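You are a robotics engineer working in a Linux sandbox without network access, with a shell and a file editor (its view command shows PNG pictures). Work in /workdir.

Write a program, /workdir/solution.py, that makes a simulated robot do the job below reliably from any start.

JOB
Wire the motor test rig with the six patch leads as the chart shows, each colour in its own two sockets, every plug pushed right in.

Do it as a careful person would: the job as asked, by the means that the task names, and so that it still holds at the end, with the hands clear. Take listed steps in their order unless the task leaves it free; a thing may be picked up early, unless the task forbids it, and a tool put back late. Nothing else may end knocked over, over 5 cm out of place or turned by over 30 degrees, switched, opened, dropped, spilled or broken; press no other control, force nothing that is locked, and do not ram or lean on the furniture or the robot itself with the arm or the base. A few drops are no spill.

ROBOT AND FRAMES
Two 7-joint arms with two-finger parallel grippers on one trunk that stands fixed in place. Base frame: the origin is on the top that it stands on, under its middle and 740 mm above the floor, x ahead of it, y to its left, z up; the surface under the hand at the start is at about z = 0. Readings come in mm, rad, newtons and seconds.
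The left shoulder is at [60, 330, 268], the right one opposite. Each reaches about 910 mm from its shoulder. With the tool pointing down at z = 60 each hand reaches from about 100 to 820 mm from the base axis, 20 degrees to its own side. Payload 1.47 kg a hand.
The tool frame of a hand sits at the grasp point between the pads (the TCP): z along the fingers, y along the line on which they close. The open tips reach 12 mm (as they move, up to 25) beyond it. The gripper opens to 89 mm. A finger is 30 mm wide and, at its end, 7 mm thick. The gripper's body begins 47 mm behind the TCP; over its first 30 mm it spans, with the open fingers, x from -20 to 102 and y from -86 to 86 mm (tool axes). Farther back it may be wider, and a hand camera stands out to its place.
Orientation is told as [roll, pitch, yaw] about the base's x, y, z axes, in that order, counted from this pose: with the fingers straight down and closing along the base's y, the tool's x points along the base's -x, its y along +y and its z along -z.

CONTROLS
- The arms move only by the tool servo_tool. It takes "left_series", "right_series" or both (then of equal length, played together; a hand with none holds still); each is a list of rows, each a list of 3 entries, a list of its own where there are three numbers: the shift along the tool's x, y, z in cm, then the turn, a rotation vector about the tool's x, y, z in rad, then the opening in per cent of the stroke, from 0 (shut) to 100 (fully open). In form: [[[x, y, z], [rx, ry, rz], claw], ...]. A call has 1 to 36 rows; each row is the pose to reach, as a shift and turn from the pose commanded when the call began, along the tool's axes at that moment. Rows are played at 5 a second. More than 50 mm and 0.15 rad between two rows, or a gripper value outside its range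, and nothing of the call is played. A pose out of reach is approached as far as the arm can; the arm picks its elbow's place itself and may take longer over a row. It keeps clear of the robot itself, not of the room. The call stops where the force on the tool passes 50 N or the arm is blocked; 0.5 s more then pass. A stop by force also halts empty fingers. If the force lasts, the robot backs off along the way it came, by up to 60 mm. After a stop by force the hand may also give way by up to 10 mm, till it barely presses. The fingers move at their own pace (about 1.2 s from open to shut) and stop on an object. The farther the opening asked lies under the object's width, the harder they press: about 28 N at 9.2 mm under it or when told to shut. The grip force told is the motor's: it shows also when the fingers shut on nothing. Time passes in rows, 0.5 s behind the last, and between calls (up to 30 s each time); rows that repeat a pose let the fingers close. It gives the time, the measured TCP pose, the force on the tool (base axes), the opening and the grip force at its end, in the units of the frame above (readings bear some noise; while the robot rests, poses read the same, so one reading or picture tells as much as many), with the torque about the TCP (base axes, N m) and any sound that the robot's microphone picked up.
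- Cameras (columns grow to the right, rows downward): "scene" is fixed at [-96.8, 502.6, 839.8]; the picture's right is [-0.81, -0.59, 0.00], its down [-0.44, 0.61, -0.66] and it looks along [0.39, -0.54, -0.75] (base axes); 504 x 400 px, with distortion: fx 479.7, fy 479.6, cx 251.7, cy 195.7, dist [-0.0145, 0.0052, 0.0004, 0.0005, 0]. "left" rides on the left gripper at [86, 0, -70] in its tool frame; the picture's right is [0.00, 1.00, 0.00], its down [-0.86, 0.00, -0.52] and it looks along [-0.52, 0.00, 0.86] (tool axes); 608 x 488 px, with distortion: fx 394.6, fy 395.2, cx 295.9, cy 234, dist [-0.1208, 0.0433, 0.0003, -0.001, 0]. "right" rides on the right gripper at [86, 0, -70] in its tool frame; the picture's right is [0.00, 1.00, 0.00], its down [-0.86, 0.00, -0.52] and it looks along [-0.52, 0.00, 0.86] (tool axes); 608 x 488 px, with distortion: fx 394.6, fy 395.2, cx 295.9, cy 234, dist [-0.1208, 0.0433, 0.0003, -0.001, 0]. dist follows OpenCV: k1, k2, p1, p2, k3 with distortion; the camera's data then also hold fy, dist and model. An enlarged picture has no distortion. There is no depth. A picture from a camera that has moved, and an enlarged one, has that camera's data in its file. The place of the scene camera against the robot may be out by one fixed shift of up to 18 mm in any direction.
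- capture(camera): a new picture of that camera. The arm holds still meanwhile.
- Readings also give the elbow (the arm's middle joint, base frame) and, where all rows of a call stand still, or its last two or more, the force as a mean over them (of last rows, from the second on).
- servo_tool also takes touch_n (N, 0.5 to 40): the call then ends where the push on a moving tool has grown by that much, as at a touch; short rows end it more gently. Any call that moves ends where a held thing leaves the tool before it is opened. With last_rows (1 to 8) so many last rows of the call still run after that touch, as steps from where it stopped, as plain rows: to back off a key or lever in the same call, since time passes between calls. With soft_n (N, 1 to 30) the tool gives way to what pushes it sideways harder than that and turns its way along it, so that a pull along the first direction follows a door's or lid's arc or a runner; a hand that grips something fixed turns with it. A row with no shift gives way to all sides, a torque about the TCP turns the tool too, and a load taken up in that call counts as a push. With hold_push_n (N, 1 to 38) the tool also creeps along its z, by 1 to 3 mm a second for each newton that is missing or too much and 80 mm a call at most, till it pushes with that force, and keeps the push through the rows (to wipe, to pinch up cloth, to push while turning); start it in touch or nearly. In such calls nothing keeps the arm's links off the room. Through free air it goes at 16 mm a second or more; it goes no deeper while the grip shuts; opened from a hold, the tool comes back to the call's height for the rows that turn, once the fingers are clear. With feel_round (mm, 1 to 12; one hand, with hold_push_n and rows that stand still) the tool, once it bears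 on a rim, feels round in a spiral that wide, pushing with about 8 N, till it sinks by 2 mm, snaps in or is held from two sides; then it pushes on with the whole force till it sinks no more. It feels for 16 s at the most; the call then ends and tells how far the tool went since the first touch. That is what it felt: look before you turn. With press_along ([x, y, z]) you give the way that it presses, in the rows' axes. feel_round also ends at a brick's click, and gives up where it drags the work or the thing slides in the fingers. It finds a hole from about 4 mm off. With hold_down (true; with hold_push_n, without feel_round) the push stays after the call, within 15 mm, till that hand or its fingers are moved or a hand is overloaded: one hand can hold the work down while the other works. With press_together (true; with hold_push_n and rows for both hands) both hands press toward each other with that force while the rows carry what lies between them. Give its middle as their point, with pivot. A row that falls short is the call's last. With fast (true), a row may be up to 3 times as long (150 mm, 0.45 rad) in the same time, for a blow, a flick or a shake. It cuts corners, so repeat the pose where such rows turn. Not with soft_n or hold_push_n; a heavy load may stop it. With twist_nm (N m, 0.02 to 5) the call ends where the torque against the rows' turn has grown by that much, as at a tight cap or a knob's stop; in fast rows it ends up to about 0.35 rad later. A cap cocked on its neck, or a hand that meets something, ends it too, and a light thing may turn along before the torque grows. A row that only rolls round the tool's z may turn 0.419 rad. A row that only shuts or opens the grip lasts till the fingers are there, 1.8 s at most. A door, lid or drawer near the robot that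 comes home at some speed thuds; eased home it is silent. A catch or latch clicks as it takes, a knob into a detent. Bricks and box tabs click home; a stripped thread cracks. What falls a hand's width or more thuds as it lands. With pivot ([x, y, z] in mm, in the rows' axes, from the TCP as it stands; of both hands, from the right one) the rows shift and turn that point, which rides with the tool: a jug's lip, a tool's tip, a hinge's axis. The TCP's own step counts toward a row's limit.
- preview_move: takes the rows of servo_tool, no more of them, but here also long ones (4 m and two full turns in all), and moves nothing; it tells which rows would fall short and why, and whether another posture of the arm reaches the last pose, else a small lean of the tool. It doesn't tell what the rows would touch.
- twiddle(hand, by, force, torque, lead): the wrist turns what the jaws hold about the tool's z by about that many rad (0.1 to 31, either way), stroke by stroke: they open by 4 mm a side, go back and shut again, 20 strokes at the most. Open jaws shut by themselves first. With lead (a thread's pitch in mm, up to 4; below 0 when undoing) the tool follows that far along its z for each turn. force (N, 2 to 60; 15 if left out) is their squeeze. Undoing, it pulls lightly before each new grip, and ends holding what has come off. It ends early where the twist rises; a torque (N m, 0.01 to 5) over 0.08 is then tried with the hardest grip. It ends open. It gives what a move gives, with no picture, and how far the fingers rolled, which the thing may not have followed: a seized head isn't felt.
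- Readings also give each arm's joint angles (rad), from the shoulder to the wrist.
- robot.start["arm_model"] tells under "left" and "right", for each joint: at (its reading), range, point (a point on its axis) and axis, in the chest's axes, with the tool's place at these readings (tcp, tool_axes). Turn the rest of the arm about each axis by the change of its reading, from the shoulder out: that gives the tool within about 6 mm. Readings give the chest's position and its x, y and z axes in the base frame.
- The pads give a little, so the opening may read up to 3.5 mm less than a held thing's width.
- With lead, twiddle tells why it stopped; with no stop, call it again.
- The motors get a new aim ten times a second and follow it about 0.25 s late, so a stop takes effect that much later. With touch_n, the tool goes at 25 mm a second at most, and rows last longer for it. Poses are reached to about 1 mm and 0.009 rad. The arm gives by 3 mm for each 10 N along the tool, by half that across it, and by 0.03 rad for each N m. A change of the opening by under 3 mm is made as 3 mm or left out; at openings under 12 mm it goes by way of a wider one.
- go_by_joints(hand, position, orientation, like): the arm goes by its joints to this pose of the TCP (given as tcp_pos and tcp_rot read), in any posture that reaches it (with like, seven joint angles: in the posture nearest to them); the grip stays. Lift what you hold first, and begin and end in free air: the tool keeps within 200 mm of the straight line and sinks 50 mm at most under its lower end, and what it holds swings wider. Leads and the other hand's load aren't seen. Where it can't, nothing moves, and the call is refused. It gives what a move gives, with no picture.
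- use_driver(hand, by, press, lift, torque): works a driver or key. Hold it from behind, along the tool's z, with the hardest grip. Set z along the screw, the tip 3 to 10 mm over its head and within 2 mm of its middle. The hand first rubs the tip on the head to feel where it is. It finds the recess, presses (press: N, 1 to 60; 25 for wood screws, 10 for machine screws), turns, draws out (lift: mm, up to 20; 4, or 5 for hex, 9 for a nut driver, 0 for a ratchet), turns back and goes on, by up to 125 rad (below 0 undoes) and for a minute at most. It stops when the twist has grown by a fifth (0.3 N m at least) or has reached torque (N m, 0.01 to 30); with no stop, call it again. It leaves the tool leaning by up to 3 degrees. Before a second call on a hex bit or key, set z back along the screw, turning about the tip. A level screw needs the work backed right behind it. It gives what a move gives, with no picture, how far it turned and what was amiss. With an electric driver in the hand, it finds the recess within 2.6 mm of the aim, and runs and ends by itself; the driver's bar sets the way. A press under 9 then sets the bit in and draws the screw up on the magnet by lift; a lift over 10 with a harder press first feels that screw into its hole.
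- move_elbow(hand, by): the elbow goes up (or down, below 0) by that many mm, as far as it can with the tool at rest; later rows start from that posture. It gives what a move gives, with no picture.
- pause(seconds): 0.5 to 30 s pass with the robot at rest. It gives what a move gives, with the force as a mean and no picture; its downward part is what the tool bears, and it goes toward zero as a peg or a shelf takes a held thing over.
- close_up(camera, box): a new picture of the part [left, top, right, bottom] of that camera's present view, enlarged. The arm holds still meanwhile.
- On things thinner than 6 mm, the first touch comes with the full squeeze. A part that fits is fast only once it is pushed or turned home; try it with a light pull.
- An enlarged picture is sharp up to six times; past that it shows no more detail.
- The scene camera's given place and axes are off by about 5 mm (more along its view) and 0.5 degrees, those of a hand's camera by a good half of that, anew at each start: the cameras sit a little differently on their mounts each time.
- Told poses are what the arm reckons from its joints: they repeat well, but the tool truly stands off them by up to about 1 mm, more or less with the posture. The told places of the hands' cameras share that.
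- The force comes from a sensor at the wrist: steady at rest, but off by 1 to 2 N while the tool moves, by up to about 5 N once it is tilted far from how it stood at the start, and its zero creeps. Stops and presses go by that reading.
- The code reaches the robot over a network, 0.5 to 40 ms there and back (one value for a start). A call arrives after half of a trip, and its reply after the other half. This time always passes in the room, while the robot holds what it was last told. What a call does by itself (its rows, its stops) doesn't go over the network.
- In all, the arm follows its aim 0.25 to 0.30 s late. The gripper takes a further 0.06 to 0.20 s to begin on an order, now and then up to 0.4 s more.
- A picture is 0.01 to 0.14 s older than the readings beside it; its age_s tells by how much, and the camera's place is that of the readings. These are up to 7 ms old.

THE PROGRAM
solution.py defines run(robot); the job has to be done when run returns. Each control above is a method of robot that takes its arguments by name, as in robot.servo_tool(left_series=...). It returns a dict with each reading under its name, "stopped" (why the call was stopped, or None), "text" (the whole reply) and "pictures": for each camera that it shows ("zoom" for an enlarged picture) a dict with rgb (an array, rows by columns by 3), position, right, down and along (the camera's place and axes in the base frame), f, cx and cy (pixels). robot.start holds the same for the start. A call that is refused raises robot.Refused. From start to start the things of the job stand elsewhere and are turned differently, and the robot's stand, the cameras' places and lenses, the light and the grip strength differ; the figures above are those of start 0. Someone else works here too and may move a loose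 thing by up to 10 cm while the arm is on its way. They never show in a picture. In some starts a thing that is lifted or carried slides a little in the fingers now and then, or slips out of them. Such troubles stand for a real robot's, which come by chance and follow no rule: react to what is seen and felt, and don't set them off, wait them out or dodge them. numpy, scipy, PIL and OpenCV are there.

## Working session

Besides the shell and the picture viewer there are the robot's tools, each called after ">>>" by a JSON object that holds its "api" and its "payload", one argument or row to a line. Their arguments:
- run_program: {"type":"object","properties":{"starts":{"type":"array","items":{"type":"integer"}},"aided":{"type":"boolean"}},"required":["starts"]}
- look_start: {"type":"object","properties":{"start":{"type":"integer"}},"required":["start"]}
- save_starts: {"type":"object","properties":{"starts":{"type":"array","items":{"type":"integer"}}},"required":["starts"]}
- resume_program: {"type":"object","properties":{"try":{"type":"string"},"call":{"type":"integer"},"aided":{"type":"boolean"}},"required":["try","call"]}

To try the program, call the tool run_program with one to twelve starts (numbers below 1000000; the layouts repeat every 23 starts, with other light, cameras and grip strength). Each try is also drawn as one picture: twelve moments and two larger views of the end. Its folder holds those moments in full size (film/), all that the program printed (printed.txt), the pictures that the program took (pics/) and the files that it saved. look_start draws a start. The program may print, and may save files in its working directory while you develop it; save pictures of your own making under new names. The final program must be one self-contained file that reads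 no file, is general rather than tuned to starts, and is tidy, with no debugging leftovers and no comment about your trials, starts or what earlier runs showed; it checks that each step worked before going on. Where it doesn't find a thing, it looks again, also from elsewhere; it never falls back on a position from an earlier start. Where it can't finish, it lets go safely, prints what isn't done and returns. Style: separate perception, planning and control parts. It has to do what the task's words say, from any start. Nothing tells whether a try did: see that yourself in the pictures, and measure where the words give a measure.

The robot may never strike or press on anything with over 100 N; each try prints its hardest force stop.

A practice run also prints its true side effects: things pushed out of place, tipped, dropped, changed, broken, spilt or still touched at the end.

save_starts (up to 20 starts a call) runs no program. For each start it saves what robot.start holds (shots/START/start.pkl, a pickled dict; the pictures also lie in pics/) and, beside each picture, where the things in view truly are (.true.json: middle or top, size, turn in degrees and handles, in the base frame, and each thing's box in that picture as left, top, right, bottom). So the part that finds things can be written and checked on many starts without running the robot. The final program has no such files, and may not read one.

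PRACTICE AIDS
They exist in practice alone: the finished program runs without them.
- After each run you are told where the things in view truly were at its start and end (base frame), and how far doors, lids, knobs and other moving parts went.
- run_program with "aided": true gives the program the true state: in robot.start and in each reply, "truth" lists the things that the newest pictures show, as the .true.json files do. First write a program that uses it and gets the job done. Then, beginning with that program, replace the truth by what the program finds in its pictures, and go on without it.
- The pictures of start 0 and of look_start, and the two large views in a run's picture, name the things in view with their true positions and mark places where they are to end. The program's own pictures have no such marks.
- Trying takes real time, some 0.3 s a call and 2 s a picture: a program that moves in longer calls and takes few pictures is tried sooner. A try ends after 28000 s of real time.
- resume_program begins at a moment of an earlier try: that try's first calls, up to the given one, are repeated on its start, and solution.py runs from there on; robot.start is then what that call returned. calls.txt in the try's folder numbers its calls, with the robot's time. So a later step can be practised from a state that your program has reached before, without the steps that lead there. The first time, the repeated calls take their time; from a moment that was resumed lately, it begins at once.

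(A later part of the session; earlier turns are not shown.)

```bash
cd /workdir; cat src/o_job.py
```

```text
# ======================================================================
# The job
# ======================================================================

STANDING_SCORE = 0.45
MOST_STEPS, MOST_TRIES, MOST_AIRS, MOST_PRESSES = 400, 14, 14, 5
PREFERRED_ORDER = ("red", "blue", "green", "yellow", "black", "white")


class Seat:
    """A plug in a socket, and what is known of it."""

    def __init__(self, plug):
        self.plug = plug
        self.home = self.stuck = self.checked = False
        self.presses = self.looks = 0


class Job:
    """Knows what is in the sockets and in the hands, and chooses each next step by that."""

    def __init__(self, cell, wiring):
        self.cell, self.wiring = cell, wiring
        self.arms, self.work, self.lookout = cell.arms, Handwork(cell), Lookout(cell)
        self.seats = {}
        self.errand, self.airs = None, 0  # the lead in the hands, and how many steps have been taken with it
        self.tries, self.tried_grasps = dict.fromkeys(COLOURS, 0), []
        self.faults = {name: [] for name in SOCKETS}  # the boot headings with which a plug didn't go home
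        self.undoing = []  # the sockets whose plugs are to come out and be laid down

    @property
    def plugs(self):
        return {name: seat.plug for name, seat in self.seats.items()}

    def colour_of(self, name):
        return next(colour for colour, names in self.wiring.items() if name in names)

    def partner_of(self, name):
        return next(other for other in self.wiring[self.colour_of(name)] if other != name)

    # ---- picking a lead up

    def next_colour(self, fresh):
        """Of the leads that are still loose: one that lies on the rig, else one that lies uppermost."""
        lookout = self.lookout

        def rank(colour):
            return (4 * sum(lower == colour and upper in fresh for upper, lower in lookout.crossings)
                    + 3 * (2 - sum(plug.score > SURE_SCORE for plug in lookout.plugs[colour]))
                    - 12 * within(BOARD, self.cell.rig.to_local(lookout.hints[colour])).any()
                    - 3 * sum(len(self.faults[name]) for name in self.wiring[colour])
                    + 1.5 * self.tries[colour] + 0.5 * PREFERRED_ORDER.index(colour))

        likeliest = lookout.hints[min(fresh, key=rank)]
        group = [c for c in fresh if cKDTree(likeliest).query(lookout.hints[c])[0].min() < 230]
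        lookout.search({c: [] for c in group}, 125.0)
        if not any(plug.score > SURE_SCORE for c in group for plug in lookout.plugs[c]):
            lookout.search({c: [] for c in group}, np.inf)
        return min(group, key=rank)

    def best_hand(self, place, plan):
        """The cheaper of the carries that `plan` makes for each hand; the second hand is asked only if need be."""
        best = None
        for penalty, hand in zip((0.0, 0.5), self.cell.hands_for(place)):
            if best is None or best.cost > GOOD_COST - 1:
                if carry := plan(self.cell.room_for(hand), hand):
                    carry.cost += penalty
                    best = cheapest([best, carry])
        return best

    def with_failures(self, poses, costs):
        """The costs of grasps, raised for those like one that has been tried."""
        for tried in self.tried_grasps:
            costs = costs + 3.0 * ((np.linalg.norm(poses[:, :3] - tried[:3], axis=1) < 8)
                                   & (np.linalg.norm(frames_of(poses) - frames_of(tried), axis=(1, 2)) < 0.4))
        return costs

    def lift_by_plug(self, plug, clutter, far_end):
        rolled, roll = rolled_down(plug)
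        poses, costs = plug_grasps(self.cell.room, rolled, clutter, self.errand.others + self.lookout.others(plug))
        debug("grasps", costs[:3], round(np.degrees(roll)))
        if len(poses) == 0:
            return None
        costs = self.with_failures(poses, costs) + 4.0 * roll ** 2
        lift = self.best_hand(plug.origin, lambda room, hand: plan_lift(room, hand, self.errand, rolled, poses, costs, far_end))
        if lift:
            lift.plug, lift.hold, lift.top = plug, Hold.of_plug(rolled.seen_from(lift.route[0])), -4
        return lift

    def lift_by_pinch(self, plug, clutter, far_end):
        room, others, options = self.cell.room, self.errand.others + self.lookout.others(plug), []
        for place, way, width, cost in pinch_places(clutter, self.errand.colour, plug):
            poses, costs = pinches(room, clutter, plug, others, place, way, width)
            if len(poses):
                options.append((place, width, poses, self.with_failures(poses, costs) + cost))
        for place, width, poses, costs in sorted(options, key=lambda option: option[3].min())[:4]:
            if lift := self.best_hand(place, lambda room, hand: plan_pinch(room, hand, place, poses, costs, far_end)):
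                on_cable = width == 2 * CABLE_RADIUS
                anchor = place + 20 * unit(place - plug.origin) if on_cable else plug.boot_end + 15 * plug.boot
                widths = PLUG_WIDTHS if width > BODY_RADIUS else CABLE_WIDTHS
                lift.hold = Hold(*in_tool(lift.route[:1], np.array([place, anchor]))[0], widths)
                lift.plug, lift.top = None if on_cable else plug, -1
                return lift
        return None

    def begin(self, colour):
        self.tries[colour] += 1
        self.airs = 0
        for seat in self.seats.values():
            seat.checked = False
        self.errand = Errand(self.cell.rig, colour, self.wiring[colour], self.plugs, self.faults)

    def grasp(self, lift):
        colour, hand = self.errand.colour, lift.hand
        debug("lift", colour, hand, "plug" if lift.hold.plug else "pinch" if lift.plug else "cable", round(lift.cost, 1), lift.route[0])
        self.tried_grasps.append(lift.route[0])
        self.work.come_above(lift, OPENING, 40.0)
        drift = self.work.drift(hand, colour, lift.plug) if lift.plug else np.zeros(3)
        self.work.take(hand, shifted(lift.route[0], drift), lift.hold)
        self.lookout.forget(colour)

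    def pick_up(self, colour):
        """Takes a loose lead by a plug, or else by its cable, and holds it up."""
        self.begin(colour)
        seen, measured, best = self.lookout.plugs[colour], [], None
        for rough in sorted(seen, key=lambda p: plug_grasps(self.cell.room, rolled_down(p)[0], None, [])[1].min(initial=5.0)):
            try:
                plug, clutter = self.lookout.measure(colour, rough)
            except Setback:
                continue
            if plug.score > 0.3:
                measured.append((plug, clutter, next((p for p in seen if p is not rough), None)))
            if plug.score > SURE_SCORE - 0.05:
                best = cheapest([best, self.lift_by_plug(*measured[-1])])
            if best and best.cost < GOOD_COST - 1:
                break
        if best is None or best.cost > GOOD_COST:
            best = cheapest([best] + [self.lift_by_pinch(*sight) for sight in measured])
        if best is None:
            raise Setback(f"no way to take the {colour} lead")
        self.grasp(best)
        self.work.carry({best.hand: best.part(0, best.top)})

    def pull_out(self, name):
        """Takes a plug out of its socket again; if its partner is in none, the whole lead is held up by it."""
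        colour, seat, partner = self.colour_of(name), self.seats[name], self.plugs.get(self.partner_of(name))
        self.begin(colour)
        if partner is None:
            self.lookout.hints[colour] = seat.plug.origin[None]
            self.lookout.search({colour: [seat.plug]}, 150.0)
        plug, clutter = self.lookout.measure_standing(colour, self.cell.rig.sockets[name])
        if plug.score < STANDING_SCORE:
            self.press_home(name)
            raise Setback(f"the {colour} plug in {name} can't be made out")
        if partner:
            self.errand.serve_both(name)
        lift = self.lift_by_plug(plug, clutter, None if partner else next(iter(self.lookout.plugs[colour]), None))
        if lift is None:
            raise Setback(f"no way to take the {colour} plug out again")
        self.seats[name] = Seat(seat.plug)
        self.grasp(lift)
        del self.seats[name]
        if name in self.undoing:
            self.airs = MOST_AIRS
        self.work.carry({lift.hand: lift.part(0, 1 if partner else lift.top)})

    # ---- with a lead in the hands

    def carry_on(self, hand, corners):
        """Takes a hand with its lead along some corners, with the other arm out of the way."""
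        self.cell.park(other_hand(hand))
        carry = cheapest(carries_on(self.cell.room, hand, self.arms.poses[hand], Line(corners)))
        if carry:
            self.work.carry({hand: carry.route[1:]})
        return carry is not None

    def catch_far_end(self, holder):
        """Holds the lead up with one hand, and takes the plug that hangs below with the other."""
        work, colour, hold, top = self.work, self.errand.colour, self.work.holds[holder], top_place(holder)
        place = work.place(holder)
        if np.linalg.norm(place - top) > 20 or np.linalg.norm(lean_and_twist(self.arms.poses[holder])[0]) > 0.05:
            work.mind_lead(place, 60.0)
            if not self.carry_on(holder, [(place, 0, 1, 0), (aloft(place), 0.3, 0.5, 0), (top, 1, 0, 0)]):
                self.airs = MOST_AIRS
                raise Setback(f"the {holder} hand can't hold the lead up")
        work.mind_lead(carried(self.arms.poses[holder], hold.anchor[None])[0], 75.0)
        plug, cable = self.lookout.measure_hanging(colour, holder, hold.anchor, (0.0, 0.7, -0.5)[(self.airs - 1) % 3])
        plan = plan_catch(self.cell.room, holder, self.arms.poses[holder], self.errand, plug, cable)
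        if plan is None:
            raise Setback(f"no way to take the hanging {colour} plug")
        offer, catch = plan
        debug("catch", round(catch.cost, 1), catch.route[0], "slant", round(np.degrees(np.arccos(np.clip(catch.held.pin[2], -1, 1)))), catch.held.boot)
        work.carry({holder: offer.route[1:]})
        work.mind_lead(offer.line.points[-1] + HANG * UP, 30.0)
        work.catch(catch, colour)

    def bring_in(self):
        """With both hands on a lead: brings it to the rig and sets one plug in, or else leaves it to one hand."""
        work, holds = self.work, self.work.holds
        weaker, surer = sorted(holds, key=lambda hand: -holds[hand].misses if holds[hand].plug else -np.inf)
        helds = {hand: hold.plug for hand, hold in holds.items()}
        fit = holds[weaker].plug and holds[weaker].misses < MOST_MISSES and not holds[surer].misses
        cost, descent = fit and plan_descent(self.cell.room, self.arms.poses, helds, self.errand, surer) or (np.inf, None)
        if cost < GOOD_COST + 1.5 + 1.0 * self.airs:
            work.carry({hand: carry.part(0, STEPS[-1]) for hand, carry in descent.items()})
            self.set_in(surer, helds[surer], descent[surer].route[-1][5])
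            return
        plug = helds[surer].carried_to(self.arms.poses[surer])
        if release := plan_release(self.cell.room, weaker, self.arms.poses[weaker], work.place(weaker), plug):
            work.carry({weaker: release.route[1:]})
        work.let_go(weaker)

    def set_in(self, hand, held, yaw):
        name, socket = self.errand.names[hand], self.errand.sockets[hand]
        boot = heading(frames_of(np.r_[0, 0, 0, upright_angles(held.pin, yaw)]) @ held.boot)
        try:
            self.work.set_in(hand, held, socket, yaw)
        except Setback:
            if self.work.holds[hand].misses == MOST_MISSES:
                self.note_fault(name, boot)
            raise
        self.seats[name] = Seat(seated_plug(socket, boot))
        debug("IN", self.errand.colour, name)

    def set_second_in(self, hand):
        """Shows the plug to the other hand, whose plug is in its socket, and sets it in."""
        hold, partner = self.work.holds[hand], self.plugs[self.partner_of(self.errand.names[hand])]
        self.cell.park(other_hand(hand))
        finish = hold.misses < MOST_MISSES and plan_finish(self.cell.room, hand, self.arms.poses[hand], hold.plug, self.errand, partner)
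        if not finish:
            self.put_down()
            return
        self.work.carry({hand: finish.part(0, 2)})
        held, angles = self.work.inspect(hand, self.errand.colour), finish.route[-1][3:]
        self.work.carry({hand: pose_with(held.tip, self.errand.sockets[hand] + 30 * UP, angles)[None]})
        self.set_in(hand, held, angles[2])

    def put_down(self):
        """Gives up on the lead in the hands. It is laid on a rack, or beside its socket if one plug is in."""
        *others, hand = self.work.holds
        for other in others:
            self.work.let_go(other)
        rig, colour, place = self.cell.rig, self.errand.colour, self.work.place(hand)
        partner = next((self.plugs[name] for name in self.wiring[colour] if name in self.seats), None)
        racks = [rig.to_base([[x, y, RACK_Z], [-x, y, RACK_Z]]) for y in (304, -304) for x in (70, -70)]
        try:
            if partner:
                nearer = 25 * level(heading(partner.origin - place))
                self.arms.move(hand, shifted(self.arms.poses[hand], nearer), 10.0, touch_n=8.0)
            else:
                self.work.mind_lead(place, 60.0)
                any(self.carry_on(hand, lay_corners(place, *ends)) for ends in racks[::int(side_of(hand))])
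        finally:
            self.lookout.hints[colour] = self.work.place(hand)[None]
            self.work.withdraw(hand)

    def go_on_in_the_air(self):
        hand = next(iter(self.work.holds))
        partner = self.partner_of(self.errand.names[hand])
        self.airs += 1
        if self.airs > MOST_AIRS:
            self.put_down()
        elif len(self.work.holds) == 2:
            self.bring_in()
        elif partner not in self.seats:
            self.catch_far_end(hand)
        elif self.seats[partner].presses == 0:
            self.press_home(partner)
        else:
            self.set_second_in(hand)

    # ---- with the plugs in their sockets

    def note_fault(self, name, boot):
        """A plug didn't go home, as when a cable lies under it. It is to be tried at another heading; every second time
        before its partner, with the cable held up; and every fourth time before the leads that run close by."""
        self.faults[name].append(boot)
        if len(self.faults[name]) % 2 == 0:
            self.undoing = [name]
        if len(self.faults[name]) % 4 == 0:
            self.undoing.append(self.partner_of(name))
            for names in self.wiring.values():
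                if set(names) <= set(self.seats):
                    course = cable_course(*(self.plugs[other] for other in names))
                    if np.linalg.norm(course - self.cell.rig.sockets[name], axis=1).min() < 45:
                        self.undoing += names

    def give_up_on(self, name):
        seat = self.seats[name]
        seat.home, seat.stuck = False, True
        self.note_fault(name, heading(seat.plug.boot))
        raise Setback(f"the {self.colour_of(name)} plug is not home in {name}")

    def press_home(self, name):
        """Presses on a plug with a free hand; that tells whether it is there, and whether it is home."""
        seat, top = self.seats[name], self.cell.rig.sockets[name] + SEATED_TOP * UP
        others = [plug for other, plug in self.plugs.items() if other != name]
        seat.presses += 1
        seat.stuck |= seat.presses > MOST_PRESSES
        if self.work.holds:
            touch = plan_touch(self.cell.room, other_hand(next(iter(self.work.holds))), top, others)
        else:
            touch = self.best_hand(top, lambda room, hand: plan_touch(room, hand, top, others))
        if touch is None or (self.work.holds and touch.cost > GOOD_COST):
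            raise Setback(f"no way to press the plug in {name}")
        proud = self.work.press(touch)
        if proud < NO_PLUG:
            del self.seats[name]
            self.lookout.hints[self.colour_of(name)] = top[None]
            raise Setback(f"there is no plug in {name}")
        if proud > HOME_SLACK:
            self.give_up_on(name)
        seat.home, seat.stuck = True, False
        debug("SEATED", name, sum(seat.home for seat in self.seats.values()))

    def look_at(self, name):
        """Looks whether a plug is still home. If it doesn't seem so, it is pressed and looked at once more."""
        seat = self.seats[name]
        seat.checked = True
        plug, _ = self.lookout.measure_standing(self.colour_of(name), self.cell.rig.sockets[name], 2 + seat.looks)
        seen, proud = plug.score > STANDING_SCORE, plug.origin[2] - PANEL_Z - BODY_FOOT > 1.3
        if seat.looks == 0 and (proud or not seen):
            seat.looks, seat.home, seat.checked = 1, False, False
        elif seen and proud:
            self.give_up_on(name)

    # ---- step by step

    def step(self):
        """Does the next thing; tells whether there was any left to do."""
        self.cell.room.lead = None
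        hopeful = [colour for colour in self.wiring if self.tries[colour] < MOST_TRIES]
        seats = {name: seat for name, seat in self.seats.items() if self.colour_of(name) in hopeful}
        self.undoing = [name for name in self.undoing if name in seats]
        if self.work.holds:
            self.go_on_in_the_air()
        elif self.undoing:
            self.pull_out(self.undoing[0])
        elif lone := [name for name in seats if self.partner_of(name) not in seats]:
            self.pull_out(lone[0])
        elif unpressed := [name for name, seat in self.seats.items() if not seat.home and not seat.stuck]:
            self.press_home(unpressed[0])
        elif stuck := [name for name, seat in seats.items() if seat.stuck]:
            self.pull_out(stuck[0])
        elif fresh := [colour for colour in hopeful if not set(self.wiring[colour]) & set(seats)]:
            self.pick_up(self.next_colour(fresh))
        elif unchecked := [name for name, seat in self.seats.items() if seat.home and not seat.checked]:
            self.look_at(min(unchecked, key=list(SOCKETS).index))
        else:
            return False
        return True

    def recover(self):
        """After a setback: notes what the hands have lost, and lifts the empty ones clear."""
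        for hand in self.work.slipped():
            self.lookout.hints[self.errand.colour] = self.work.place(hand)[None]
            del self.work.holds[hand]
        for hand in set(HANDS) - self.cell.parked - set(self.work.holds):
            with contextlib.suppress(Setback):
                self.work.withdraw(hand)

    def wire(self):
        for _ in range(MOST_STEPS):
            try:
                if not self.step():
                    return
            except Setback as setback:
                print("Setback:", setback)
                self.recover()

    def finish(self):
        """Lets go of what is still held, takes both hands away, and says what isn't done."""
        with contextlib.suppress(Setback):
            if self.work.holds:
                self.put_down()
        self.cell.room.lead = None
        self.cell.park_both()
        undone = [f"{colour} in {name}" for colour, names in self.wiring.items() for name in names
                  if name not in self.seats or not self.seats[name].home]
        print("Not plugged in: " + ", ".join(undone) if undone else "All six leads are plugged in as the chart shows.")


def set_up(robot):
    """Finds the rig, calibrates the arms by it and reads the chart; None if that doesn't work in a few goes."""
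    arms = Arms(robot)
    for _ in range(3):
        try:
            cell = Cell(arms)
            cell.calibrate()
            return Job(cell, cell.read_wiring())
        except Setback as setback:
            print("Setback:", setback)
    return None


def run(robot):
    job = set_up(robot)
    if job is None:
        print("Nothing is plugged in: the rig or its chart can't be made out.")
        return
    job.wire()
    job.finish()
```

>>> {"api": "run_program", "payload": {
  "starts": [4,2,5],
  "aided": true
}}

```text
start 4: the program ran to its end; ended at 1887 s after 1232 calls; force stops 0; side effects: none; picture: runs/035_start4/film.png
truly, at the start (base frame, mm): red patch lead middle [432.0, 353.0, 16.0]; red banana plug middle [335.0, 374.0, 7.0], turned -7.0 degrees; red banana plug middle [495.0, 322.0, 6.0], turned 38.0 degrees; black patch lead middle [445.0, 250.0, 24.0]; black banana plug middle [345.0, 236.0, 26.0], turned 10.0 degrees; black banana plug middle [529.0, 246.0, 9.0], turned 112.0 degrees; white patch lead middle [578.0, 349.0, 10.0]; white banana plug middle [488.0, 306.0, 20.0], turned 24.0 degrees; white banana plug middle [664.0, 392.0, 7.0], turned -142.0 degrees; yellow patch lead middle [403.0, -309.0, 23.0]; yellow banana plug middle [313.0, -311.0, 26.0], turned -30.0 degrees; yellow banana plug middle [484.0, -300.0, 6.0], turned 157.0 degrees; blue patch lead middle [431.0, -249.0, 5.0]; blue banana plug middle [334.0, -259.0, 24.0], turned 6.0 degrees; blue banana plug middle [504.0, -258.0, 5.0], turned 63.0 degrees; green patch lead middle [389.0, -382.0, 17.0]
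truly, at the end (base frame, mm): red patch lead middle [367.0, 85.0, 51.0]; red banana plug middle [376.0, 37.0, 46.0], turned -180.0 degrees; red banana plug middle [349.0, 137.0, 46.0], turned -146.0 degrees; black patch lead middle [257.0, 73.0, 55.0]; black banana plug middle [302.0, 135.0, 46.0], turned -93.0 degrees; black banana plug middle [245.0, 39.0, 46.0], turned 148.0 degrees; white patch lead middle [231.0, 60.0, 57.0]; white banana plug middle [249.0, 136.0, 46.0], turned -135.0 degrees; white banana plug middle [245.0, -13.0, 46.0], turned 142.0 degrees; yellow patch lead middle [335.0, -26.0, 68.0]; yellow banana plug middle [376.0, -68.0, 46.0], turned -168.0 degrees; yellow banana plug middle [299.0, 33.0, 46.0], turned -74.0 degrees; blue patch lead middle [263.0, -110.0, 51.0]; blue banana plug middle [248.0, -168.0, 46.0], turned 159.0 degrees; blue banana plug middle [294.0, -66.0, 46.0], turned 164.0 degrees; green patch lead middle [263.0, -113.0, 50.0]
END 12 checked 12 sim 1887 real 2347 cpu 339

start 2: the program ran to its end; ended at 2616 s after 1601 calls; force stops 0; side effects: none; picture: runs/035_start2/film.png
truly, at the start (base frame, mm): red patch lead middle [408.0, 362.0, 3.0]; red banana plug middle [308.0, 374.0, 6.0], turned -7.0 degrees; red banana plug middle [486.0, 335.0, 6.0], turned 85.0 degrees; black patch lead middle [391.0, 239.0, 25.0]; black banana plug middle [290.0, 232.0, 26.0], turned 4.0 degrees; black banana plug middle [479.0, 238.0, 9.0], turned 133.0 degrees; white patch lead middle [420.0, 288.0, 22.0]; white banana plug middle [320.0, 304.0, 26.0], turned -9.0 degrees; white banana plug middle [515.0, 278.0, 8.0], turned -131.0 degrees; yellow patch lead middle [420.0, -294.0, 23.0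]; yellow banana plug middle [319.0, -296.0, 27.0], turned 4.0 degrees; yellow banana plug middle [519.0, -294.0, 8.0], turned -176.0 degrees; blue patch lead middle [419.0, -240.0, 5.0]; blue banana plug middle [320.0, -250.0, 21.0], turned 4.0 degrees; blue banana plug middle [502.0, -249.0, 7.0], turned 104.0 degrees; green patch lead middle [385.0, -388.0, 3.0]
truly, at the end (base frame, mm): red patch lead middle [408.0, 362.0, 3.0]; red banana plug middle [308.0, 374.0, 6.0], turned -7.0 degrees; red banana plug middle [486.0, 335.0, 6.0], turned 85.0 degrees; black patch lead middle [268.0, 73.0, 62.0]; black banana plug middle [302.0, 135.0, 46.0], turned -85.0 degrees; black banana plug middle [245.0, 39.0, 46.0], turned 141.0 degrees; white patch lead middle [223.0, -319.0, 56.0]; white banana plug middle [235.0, -324.0, 29.0], turned 23.0 degrees; white banana plug middle [194.0, -342.0, 22.0], turned 75.0 degrees; yellow patch lead middle [361.0, -7.0, 46.0]; yellow banana plug middle [382.0, -64.0, 46.0], turned 55.0 degrees; yellow banana plug middle [298.0, 33.0, 46.0], turned -86.0 degrees; blue patch lead middle [293.0, -133.0, 54.0]; blue banana plug middle [301.0, -70.0, 46.0], turned -46.0 degrees; blue banana plug middle [251.0, -165.0, 46.0], turned 106.0 degrees; green patch lead middle [385.0, -388.0, 3.0]
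END 6 checked 0 sim 2616 real 3551 cpu 734

start 5: the program ran to its end; ended at 2114 s after 1382 calls; force stops 0; side effects: none; picture: runs/035_start5/film.png
truly, at the start (base frame, mm): red patch lead middle [239.0, 348.0, 20.0]; red banana plug middle [162.0, 324.0, 10.0], turned 79.0 degrees; red banana plug middle [336.0, 370.0, 7.0], turned -169.0 degrees; black patch lead middle [226.0, 236.0, 21.0]; black banana plug middle [131.0, 214.0, 6.0], turned 46.0 degrees; black banana plug middle [324.0, 258.0, 27.0], turned -168.0 degrees; white patch lead middle [330.0, 285.0, 24.0]; white banana plug middle [230.0, 289.0, 24.0], turned 0.0 degrees; white banana plug middle [430.0, 289.0, 24.0], turned 180.0 degrees; yellow patch lead middle [231.0, -319.0, 28.0]; yellow banana plug middle [158.0, -314.0, 9.0], turned -141.0 degrees; yellow banana plug middle [331.0, -317.0, 27.0], turned -176.0 degrees; blue patch lead middle [341.0, -302.0, 24.0]; blue banana plug middle [302.0, -319.0, 26.0], turned -27.0 degrees; blue banana plug middle [351.0, -283.0, 26.0], turned 114.0 degrees; green patch lead middle [398.0, -348.0, 24.0]
truly, at the end (base frame, mm): red patch lead middle [239.0, 348.0, 20.0]; red banana plug middle [162.0, 324.0, 10.0], turned 79.0 degrees; red banana plug middle [336.0, 370.0, 7.0], turned -169.0 degrees; black patch lead middle [259.0, 113.0, 54.0]; black banana plug middle [298.0, 139.0, 46.0], turned 180.0 degrees; black banana plug middle [246.0, 40.0, 46.0], turned 120.0 degrees; white patch lead middle [213.0, 53.0, 48.0]; white banana plug middle [249.0, 137.0, 46.0], turned -149.0 degrees; white banana plug middle [244.0, -15.0, 46.0], turned -177.0 degrees; yellow patch lead middle [350.0, -36.0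, 49.0]; yellow banana plug middle [377.0, -64.0, 46.0], turned 137.0 degrees; yellow banana plug middle [299.0, 33.0, 46.0], turned -79.0 degrees; blue patch lead middle [288.0, -121.0, 52.0]; blue banana plug middle [294.0, -69.0, 46.0], turned -155.0 degrees; blue banana plug middle [256.0, -170.0, 46.0], turned -13.0 degrees; green patch lead middle [274.0, -120.0, 66.0]
END 10 checked 10 sim 2114 real 2482 cpu 439
```

```bash
cd /workdir; python3 dev/show.py 035_start2 | cut -c1-170
```

```text
55/81s calib [329 -14 0.] 0.25 [10, 10, 5, 6, 12, 8, 9, 10, 9, 11, 12, 10, 11, 10]
73/119s search red -25,394 .79 161,346 .75 | black -43,241 .71 156,253 .68 | white 184,299 .79 -12,324 .73 | yellow -15,-276 .73 192,-273 .70 | blue 177,-236 .73 -16,-226
85/145s measure blue d001 [178 -236 7.1] t96 b-16 s0.71; g-
94/156s measure blue d002 [-14 -230 21] t94 b-15 s0.77; g-; lift blue right pinch 3.7 ; sh 4.1
117/196s hanging blue [35 -13 -148] d004 t95 b85 s0.62; catch 0.7  slant 35 [-0.8 -0. -0.5]; nearer [0.5 -0.7 0.8] 1 d005 t95 b85 s0.77; sh 11
152/256s hanging blue [-9. -3. -150] d006 t143 b31 s0.73; catch 1.3  slant 55 [-0.5 -0. -0.8]; nearer [-3.5 -1.1 -2.5] 2 d007 t142 b32 s0.66; sh 11; descent 5.3 7 1; dep 
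184/319s Setback: there is no plug in PLUS
206/350s hanging blue [-12 3. -137] d008 t128 b-5 s0.66; catch 2.0  slant 55 [0.5 0.5 0.7]; nearer [0.0 1.1 0.2] 1 d009 t127 b-4 s0.66; sh 12; descent 2.8 3 1; dep 5.0; s
292/476s search yellow 192,-274 .83 -15,-277 .74 | green -50,-384 .73 131,-388 .65 []
302/491s measure green d011 [-48 -382 12] t122 b-10 s0.74; g-
312/504s measure green d012 [131 -385 14] t138 b-39 s0.74; g-
312/504s Setback: no way to take the green lead
321/518s search yellow 192,-273 .77 -15,-277 .76 | green -50,-384 .74 132,-387 .70 []
330/528s measure yellow d013 [-14 -276 27] t74 b-2 s0.72; g0.85; lift yellow right plug 1.6 ; sh 12
353/567s hanging yellow [4. -25 -155] d015 t94 b81 s0.62; catch 0.7  slant 20 [-0.9 0. -0.3]; nearer [-0.3 -1.5 -0.5] 1 d016 t95 b81 s0.75; sh 11; descent 3.2 16 1; dep 5
437/680s search green -48,-384 .73 134,-386 .60 []
448/695s measure green d018 [-48 -382 12] t123 b-9 s0.76; g-
458/707s measure green d019 [132 -384 14] t138 b-39 s0.75; g-
458/707s Setback: no way to take the green lead
467/720s search green 133,-385 .74 -49,-382 .69 []
476/730s measure green d020 [132 -384 13] t138 b-39 s0.75; g-
486/746s measure green d021 [-48 -382 12] t122 b-9 s0.74; g-
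486/746s Setback: no way to take the green lead
495/758s search green -48,-383 .76 133,-386 .71 []
506/772s measure green d022 [-48 -382 12] t123 b-9 s0.76; g-
516/785s measure green d023 [131 -384 14] t138 b-39 s0.75; g-
516/785s Setback: no way to take the green lead
526/802s search red -26,394 .73 161,345 .66 | black -49,239 .77 155,252 .74 | white -12,324 .76 184,298 .67 [black>red, white>black, black>white, white>red]
535/817s measure black d024 [-42 241 26] t74 b-5 s0.68; g0.74; lift black left plug 1.3 ; sh 12
559/857s hanging black [12 21 -149] d026 t127 b52 s0.58; catch 1.6  slant 35 [-0.8 0. -0.5]; nearer [-1.4 -0.6 -0.9] 1 d027 t126 b52 s0.68; sh 11; descent 2.1 16 1; dep 6
589/918s Setback: there is no plug in GROUND
609/944s hanging black [9. -4. -132] d028 t91 b50 s0.64; catch 0.6  slant 20 [-0.9 0. -0.3]; nearer [-0.8 1.3 -1.0] 1 d029 t90 b49 s0.66; sh 11; descent 1.9 15 1; dep 8.1
689/1049s search red 161,346 .75 -26,396 .74 | white -13,325 .77 183,299 .76 [white>red]
699/1061s measure white d031 [-13 324 29] t76 b-1 s0.76; g0.7
711/1082s measure white d032 [183 298 7.1] t89 b25 s0.73; g-; lift white left pinch 2.3 ; sh 12
735/1123s hanging white [11 18 -144] d034 t50 b50 s0.63; catch 2.2  slant 35 [0.7 0.2 0.5]
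735/1123s Setback: the right arm was stopped: stopped (right hand): the arm was blocked (forearm on something outside); the commanded pose is now the measured one
763/1167s hanging white [20 -8. -144] d035 t55 b54 s0.53; catch 1.7  slant 35 [0.7 0.2 0.5]; nearer [-0.3 2.3 -0.6] 2 d036 t54 b54 s0.51; sh 12
776/1197s Setback: the right hand can't hold the lead up
794/1228s search white -11,26 .51 9,151 .49 []
808/1265s search white 48,52 .68 -8,27 .55 []
817/1284s measure white d037 [49 52 44] t4 b4 s0.34
826/1294s measure white d038 [-19 32 48] t117 b-1 s0.29; lift white right cable 7.5 ; sh 0.0
831/1304s Setback: the fingers shut to 0.0 mm
845/1328s search white -93,-1 .49 []
873/1381s search white 82,94 .66 49,52 .62 []
882/1392s measure white d039 [41 64 32] t45 b3 s0.23
892/1403s measure white d040 [82 94 18] t90 b68 s0.72; g-; lift white right cable 6.4 ; sh 2.4
913/1437s hanging white [77 -76 -100] d041 t109 b56 s0.11
913/1437s Setback: no plug is to be seen on the hanging white lead
932/1472s hanging white [39 -16 -72] d042 t82 b-54 s0.23
932/1472s Setback: no plug is to be seen on the hanging white lead
952/1508s hanging white [-0. -8. -113] d043 t133 b-32 s0.04
952/1508s Setback: no plug is to be seen on the hanging white lead
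970/1540s hanging white [-1. -3. -121] d044 t104 b2 s0.11
970/1540s Setback: no plug is to be seen on the hanging white lead
990/1576s hanging white [2. -6. -74] d045 t75 b-56 s0.19
990/1576s Setback: no plug is to be seen on the hanging white lead
1009/1610s hanging white [11 70 -90] d046 t30 b-22 s0.05
1009/1610s Setback: no plug is to be seen on the hanging white lead
1027/1644s hanging white [61 -74 -72] d047 t101 b35 s0.08
1027/1644s Setback: no plug is to be seen on the hanging white lead
1046/1678s hanging white [38 -15 -72] d048 t85 b2 s0.22
1046/1678s Setback: no plug is to be seen on the hanging white lead
1066/1715s hanging white [-7. -2. -102] d049 t140 b-16 s0.02
1066/1715s Setback: no plug is to be seen on the hanging white lead
1084/1748s hanging white [2. -7. -111] d050 t139 b-15 s0.05
1084/1748s Setback: no plug is to be seen on the hanging white lead
1104/1783s hanging white [-40 -57 -90] d051 t77 b27 s0.22
1104/1783s Setback: no plug is to be seen on the hanging white lead
1123/1818s hanging white [6. 15 -85] d052 t88 b50 s0.02
1123/1818s Setback: no plug is to be seen on the hanging white lead
1141/1850s hanging white [5. 10 -120] d053 t62 b32 s0.05
1141/1850s Setback: no plug is to be seen on the hanging white lead; REFUSED go_by_joints it found no way there; nothing moved
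1163/1888s hanging white [59 17 -74] d054 t86 b2 s0.19
1163/1888s Setback: no plug is to be seen on the hanging white lead
1183/1932s search red -26,396 .75 161,347 .69 []
1193/1944s measure red d055 [-25 394 8.] t75 b-1 s0.77; g-
1204/1962s measure red d056 [160 346 6.1] t92 b-11 s0.72; g-
1204/1962s Setback: no way to take the red lead
1208/1971s search red -26,393 .77 161,345 .66 []
1217/1981s measure red d057 [-25 394 7.8] t76 b-1 s0.79; g-
1227/2001s measure red d058 [160 345 5.9] t92 b-12 s0.73; g-
1227/2001s Setback: no way to take the red lead
1231/2010s search red -26,393 .80 161,346 .64 []
1240/2022s measure red d059 [-25 393 7.4] t75 b-1 s0.77; g-
1250/2039s measure red d060 [160 345 5.9] t92 b-11 s0.72; g-
1250/2039s Setback: no way to take the red lead
1254/2049s search red -26,393 .78 161,345 .66 []
1263/2060s measure red d061 [-25 394 7.2] t75 b-1 s0.77; g-
1273/2077s measure red d062 [160 345 5.9] t92 b-11 s0.72; g-
1273/2077s Setback: no way to take the red lead
1277/2086s search red -25,393 .78 161,345 .64 []
1286/2097s measure red d063 [-25 393 7.3] t75 b-1 s0.77; g-
1296/2114s measure red d064 [160 345 5.8] t92 b-11 s0.72; g-
1296/2114s Setback: no way to take the red lead
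1300/2125s search white -140,-328 .77 -96,-315 .63 | green 133,-385 .75 -49,-382 .70 [white>green]
1309/2140s measure white d065 [-95 -315 27] t90 b53 s0.73; g1.22
1320/2158s measure white d066 [-137 -328 16] t149 b24 s0.74; g-
1320/2158s Setback: no way to take the white lead
1330/2183s search red -26,393 .77 161,345 .68 []
1339/2195s measure red d067 [-25 393 7.3] t75 b-1 s0.77; g-
1349/2214s measure red d068 [160 345 5.8] t92 b-11 s0.72; g-
1349/2214s Setback: no way to take the red lead
1353/2223s search white -95,-315 .72 -141,-330 .65 | green -49,-383 .73 134,-386 .70 [white>green]
1363/2238s measure white d069 [-95 -314 26] t90 b53 s0.74; g1.97
1372/2251s measure white d070 [-137 -328 16] t150 b23 s0.78; g-
1372/2251s Setback: no way to take the white lead
1382/2278s search red -26,393 .77 160,345 .65 []
1391/2289s measure red d071 [-25 394 7.5] t75 b-1 s0.77; g-
1401/2304s measure red d072 [160 345 5.9] t92 b-11 s0.73; g-
1401/2304s Setback: no way to take the red lead
1410/2321s search white -138,-330 .82 -95,-314 .75 | green -48,-383 .72 136,-388 .61 []
1420/2336s measure green d073 [131 -384 14] t138 b-39 s0.76; g-
1430/2351s measure green d074 [-48 -382 12] t122 b-10 s0.74; g-
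1430/2351s Setback: no way to take the green lead
1439/2362s search white -139,-330 .71 -95,-315 .62 | green -48,-384 .72 134,-387 .69 []
1450/2377s measure green d075 [-48 -382 12] t123 b-9 s0.76; g-
1460/2389s measure green d076 [132 -384 14] t138 b-39 s0.74; g-
1460/2389s Setback: no way to take the green lead
1469/2402s search white -96,-314 .69 -144,-327 .65 | green 131,-384 .74 -51,-382 .71 [white>green]
1478/2416s measure white d077 [-95 -315 27] t90 b54 s0.72; g1.69
1489/2432s measure white d078 [-137 -328 15] t151 b22 s0.70; g-
1489/2432s Setback: no way to take the white lead
1499/2451s search red -25,393 .77 161,345 .65 []
1509/2465s measure red d079 [-25 394 7.3] t75 b-1 s0.76; g-
1519/2484s measure red d080 [160 345 5.8] t92 b-11 s0.73; g-
1519/2484s Setback: no way to take the red lead
1523/2492s search white -95,-315 .74 -141,-330 .67 | green 133,-386 .70 -50,-385 .68 [white>green]
1533/2505s measure white d081 [-94 -314 26] t90 b53 s0.73; g1.84
1542/2516s measure white d082 [-137 -328 16] t152 b21 s0.78; g-
1542/2516s Setback: no way to take the white lead
1552/2538s search red -25,393 .81 161,345 .66 []
1562/2550s measure red d083 [-25 394 7.6] t75 b-1 s0.77; g-
1572/2566s measure red d084 [160 345 6.1] t92 b-10 s0.72; g-
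1572/2566s Setback: no way to take the red lead
1576/2573s search white -95,-314 .73 -141,-329 .68 | green -49,-384 .73 133,-387 .59 [white>green]
1586/2586s measure white d085 [-95 -314 27] t90 b53 s0.74; g1.84
1595/2598s measure white d086 [-137 -328 16] t152 b21 s0.78; g-
1595/2598s Setback: no way to take the white lead; Not plugged in: red in +12 V, red in IN, white in PULSE, white in SPEED, green in OUT B, green in MINUS
1595/2598s END 6 checked 0 sim 2616 real 3551 cpu 734
```

```bash
cd /workdir; python3 dev/show.py 035_start5 | cut -c1-230 | head -90
```

```text
61/94s calib [329 -15 0.] 0.23 [10, 10, 8, 10, 9, 9, 7, 10, 10, 12, 11, 9, 6, 10]
92/183s search red 9,391 .75 -173,340 .73 | black -3,278 .72 -198,223 .71 | white -105,304 .83 105,304 .80 | yellow 4,-296 .76 -174,-293 .65 | blue 26,-268 .80 -33,-309 .51 | green -37,-327 .82 160,-317 .79 [white>blue, white>red,
101/201s measure green d001 [-36 -325 34] t57 b-4 s0.79; g0.83; lift green right plug 1.2 ; sh 11
124/238s hanging green [-10 18 -150] d003 t58 b58 s0.72; catch 0.5  slant 0 [-1. -0. 0.]; nearer [0.1 2.6 -1.3] 2 d004 t56 b56 s0.77; sh 11; descent 0.8 16 1
134/262s Setback: the lead slipped out of the fingers
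162/307s hanging green [-27 -7. -129] d005 t111 b67 s0.60; catch 0.5  slant 35 [-0.8 -0. -0.5]; nearer [0.3 3.9 0.0] 2 d006 t111 b67 s0.71; sh 11; descent 1.5 14 1; dep -0.3; feel 9.5 [0.93 0.43] [0. 0.1 0.9]; stood 9.5; IN green 
249/432s search yellow 5,-297 .76 -174,-292 .66 | blue 26,-268 .75 -32,-306 .60 []
258/444s measure blue d008 [-31 -307 26] t92 b-1 s0.62; g3.22
269/459s measure blue d009 [27 -269 25] t90 b-7 s0.74; g2.07; lift blue right plug 3.6 ; sh 11
292/498s hanging blue [19 -15 -134] d011 t112 b68 s0.66; catch 0.5  slant 35 [-0.8 0. -0.5]; nearer [-0.7 -1.0 -1.2] 0 d012 t112 b68 s0.71; sh 11; descent 2.8 16 7; dep 5.3; stood 9.3; IN blue OUT A; press -3.6
321/554s Setback: there is no plug in OUT A
340/581s hanging blue [-13 -3. -124] d013 t105 b44 s0.68; catch 0.6  slant 35 [-0.8 0. -0.5]; nearer [0.9 -0.8 0.0] 1 d014 t105 b45 s0.71; sh 11; descent 2.6 16 7; dep 1.0; feel 11 [-0.93 0.57] [0.1 -0.2 1.1]; stood 11; IN blue OU
420/707s search yellow 37,-220 .72 []
432/726s measure yellow d016 [37 -222 8.2] t100 b17 s0.70; g-; lift yellow right cable 7.3 ; sh 2.5
455/766s hanging yellow [19 -16 -130] d017 t101 b79 s0.60; catch 0.3  slant 20 [-0.9 -0. -0.3]; nearer [0.8 -0.0 0.1] 1 d018 t101 b79 s0.75; sh 11
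490/833s hanging yellow [11 -8. -153] d019 t134 b-14 s0.62; catch 2.4  slant 35 [0.7 -0.2 0.5]; nearer [-0.0 -0.8 -0.1] 1 d020 t135 b-14 s0.74; sh 12; descent 2.6 15 1; dep 1.4; feel 11 [1.12 -0.22] [0.4 0. 0.8]; stood 11; IN yell
527/897s Setback: the right arm has no way to get there
527/897s Setback: the right arm has no way to get there; inspect 2.9 [13 -3.2] d021 t30 b-30 s0.60; dep 5.9; stood 9.2; IN yellow POWER; press -0.5; SEATED POWER 6
579/972s search red -173,339 .75 8,391 .70 | black -3,278 .74 -198,223 .63 | white -104,304 .82 107,304 .75 [white>red, black>red, white>black, black>white]
588/992s measure black d022 [-197 224 7.8] t74 b-15 s0.69; g0.65; lift black right plug 1.8 ; REFUSED go_by_joints it found no way there; nothing moved; REFUSED go_by_joints it found no way there; nothing moved; REFUSED go_by_join
588/992s Setback: the right arm has no way to the plug
609/1015s search red -173,339 .74 8,391 .70 | black -3,278 .74 -197,223 .65 | white -104,304 .82 106,304 .75 [red>black, white>red, black>red, white>black, black>white]
618/1031s measure white d023 [-103 304 30] t0 b-0 s0.73; g0.01; lift white left plug 2.4 ; sh 11
643/1075s hanging white [-6. -27 -155] d025 t85 b79 s0.59; catch 0.5  slant 20 [-0.9 -0. -0.3]; nearer [0.5 0.6 -0.6] 3 d026 t84 b80 s0.58; sh 12; descent 1.3 16 1; dep 1.8; feel 11 [-0.17 0.44] [0.4 -0.3 0.7]; stood 11; IN white 
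718/1187s search red -173,339 .72 8,391 .69 | black -1,274 .73 -197,223 .66 [black>red, red>black]
727/1198s measure red d028 [-173 339 5.3] t89 b89 s0.73; g-
737/1210s measure red d029 [9.2 390 6.3] t90 b13 s0.79; g-
737/1210s Setback: no way to take the red lead
747/1226s search red -173,339 .72 8,391 .71 | black -1,274 .74 -197,223 .65 [black>red, red>black]
756/1238s measure red d030 [-172 340 5.5] t89 b89 s0.73; g-
766/1251s measure red d031 [9.2 390 6.1] t90 b13 s0.78; g-
766/1251s Setback: no way to take the red lead
776/1267s search red -172,339 .74 8,391 .71 | black -1,274 .74 -197,223 .66 [black>red, red>black]
785/1278s measure red d032 [-172 339 5.4] t89 b88 s0.72; g-
795/1290s measure red d033 [9.1 390 6.3] t90 b13 s0.78; g-
795/1290s Setback: no way to take the red lead
805/1306s search red 8,391 .70 -173,339 .69 | black -1,274 .75 -197,223 .65 [black>red, red>black]
814/1318s measure black d034 [-2. 274 27] t75 b1 s0.77; g0.74
823/1330s measure black d035 [-197 223 8.] t74 b-15 s0.70; g0.73; lift black right plug 2.8 ; sh 12
832/1348s Setback: the right hand fell 159 mm and 0.25 rad short: None
832/1348s Setback: the right hand fell 260 mm and 0.14 rad short: None
832/1348s Setback: the right hand fell 260 mm and 0.14 rad short: None
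832/1348s Setback: the right hand fell 260 mm and 0.14 rad short: None
832/1348s Setback: the right hand fell 260 mm and 0.14 rad short: None
832/1348s Setback: the right hand fell 260 mm and 0.14 rad short: None
832/1348s Setback: the right hand fell 260 mm and 0.14 rad short: None
832/1348s Setback: the right hand fell 260 mm and 0.14 rad short: None
832/1348s Setback: the right hand fell 260 mm and 0.14 rad short: None
832/1348s Setback: the right hand fell 260 mm and 0.14 rad short: None
832/1348s Setback: the right hand fell 260 mm and 0.14 rad short: None
832/1348s Setback: the right hand fell 260 mm and 0.14 rad short: None
832/1348s Setback: the right hand fell 260 mm and 0.14 rad short: None
832/1348s Setback: the right hand fell 260 mm and 0.14 rad short: None
832/1348s Setback: the right hand fell 260 mm and 0.14 rad short: None
832/1348s Setback: the right hand fell 224 mm and 0.38 rad short: None
866/1385s search red -172,339 .75 8,390 .73 | black 34,273 .75 -159,226 .69 [black>red, red>black]
875/1397s measure red d037 [-173 340 5.2] t89 b89 s0.72; g-
885/1409s measure red d038 [9.1 390 6.1] t90 b13 s0.78; g-
885/1409s Setback: no way to take the red lead
895/1424s search red 8,391 .71 -173,340 .70 | black 34,274 .74 -160,226 .70 [black>red]
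904/1437s measure black d039 [33 274 27] t75 b1 s0.76; g0.74
913/1449s measure black d040 [-159 227 7.5] t75 b3 s0.74; g1.23; lift black left plug 2.8 ; sh 12
935/1485s hanging black [3. -29 -143] d042 t96 b84 s0.59; catch 0.3  slant 20 [-0.9 -0. -0.3]; nearer [-0.2 6.9 -0.1] 3 d043 t97 b83 s0.64; sh 11; descent 3.2 16 2; dep 5.2; stood 8.2; IN black GROUND; press 0.2; SEATED GROUND 9; 
1018/1604s search red 9,390 .77 -174,339 .71 []
1027/1616s measure red d045 [9.2 390 6.2] t90 b13 s0.78; g-
1040/1638s measure red d046 [-172 339 6.1] t92 b75 s0.69; g-
1040/1638s Setback: no way to take the red lead
1049/1652s search red 8,390 .78 -173,339 .73 []
1059/1666s measure red d047 [9.1 390 6.] t90 b13 s0.78; g-
1069/1678s measure red d048 [-172 339 5.5] t89 b81 s0.74; g-
1069/1678s Setback: no way to take the red lead
1078/1693s search red 9,391 .78 -173,339 .73 []
1087/1704s measure red d049 [9.1 390 6.3] t90 b13 s0.78; g-
1101/1728s measure red d050 [-172 340 5.9] t91 b87 s0.70; g-
1101/1728s Setback: no way to take the red lead
1110/1743s search red 9,390 .78 -172,339 .73 []
1120/1755s measure red d051 [9.2 390 6.1] t90 b13 s0.78; g-
1130/1768s measure red d052 [-172 339 5.3] t89 b89 s0.73; g-
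1130/1768s Setback: no way to take the red lead
1139/1782s search red 8,390 .77 -173,339 .75 []
1148/1793s measure red d053 [9.2 390 6.] t90 b12 s0.79; g-
1162/1817s measure red d054 [-172 339 6.1] t92 b72 s0.69; g-
1162/1817s Setback: no way to take the red lead
1171/1831s search red 8,390 .78 -173,339 .72 []
1181/1844s measure red d055 [9.2 390 6.1] t89 b13 s0.78; g-
1191/1857s measure red d056 [-173 339 5.4] t89 b71 s0.72; g-
1191/1857s Setback: no way to take the red lead
1200/1870s search red 8,390 .79 -173,339 .71 []
1209/1882s measure red d057 [9.3 390 6.2] t90 b13 s0.77; g-
```

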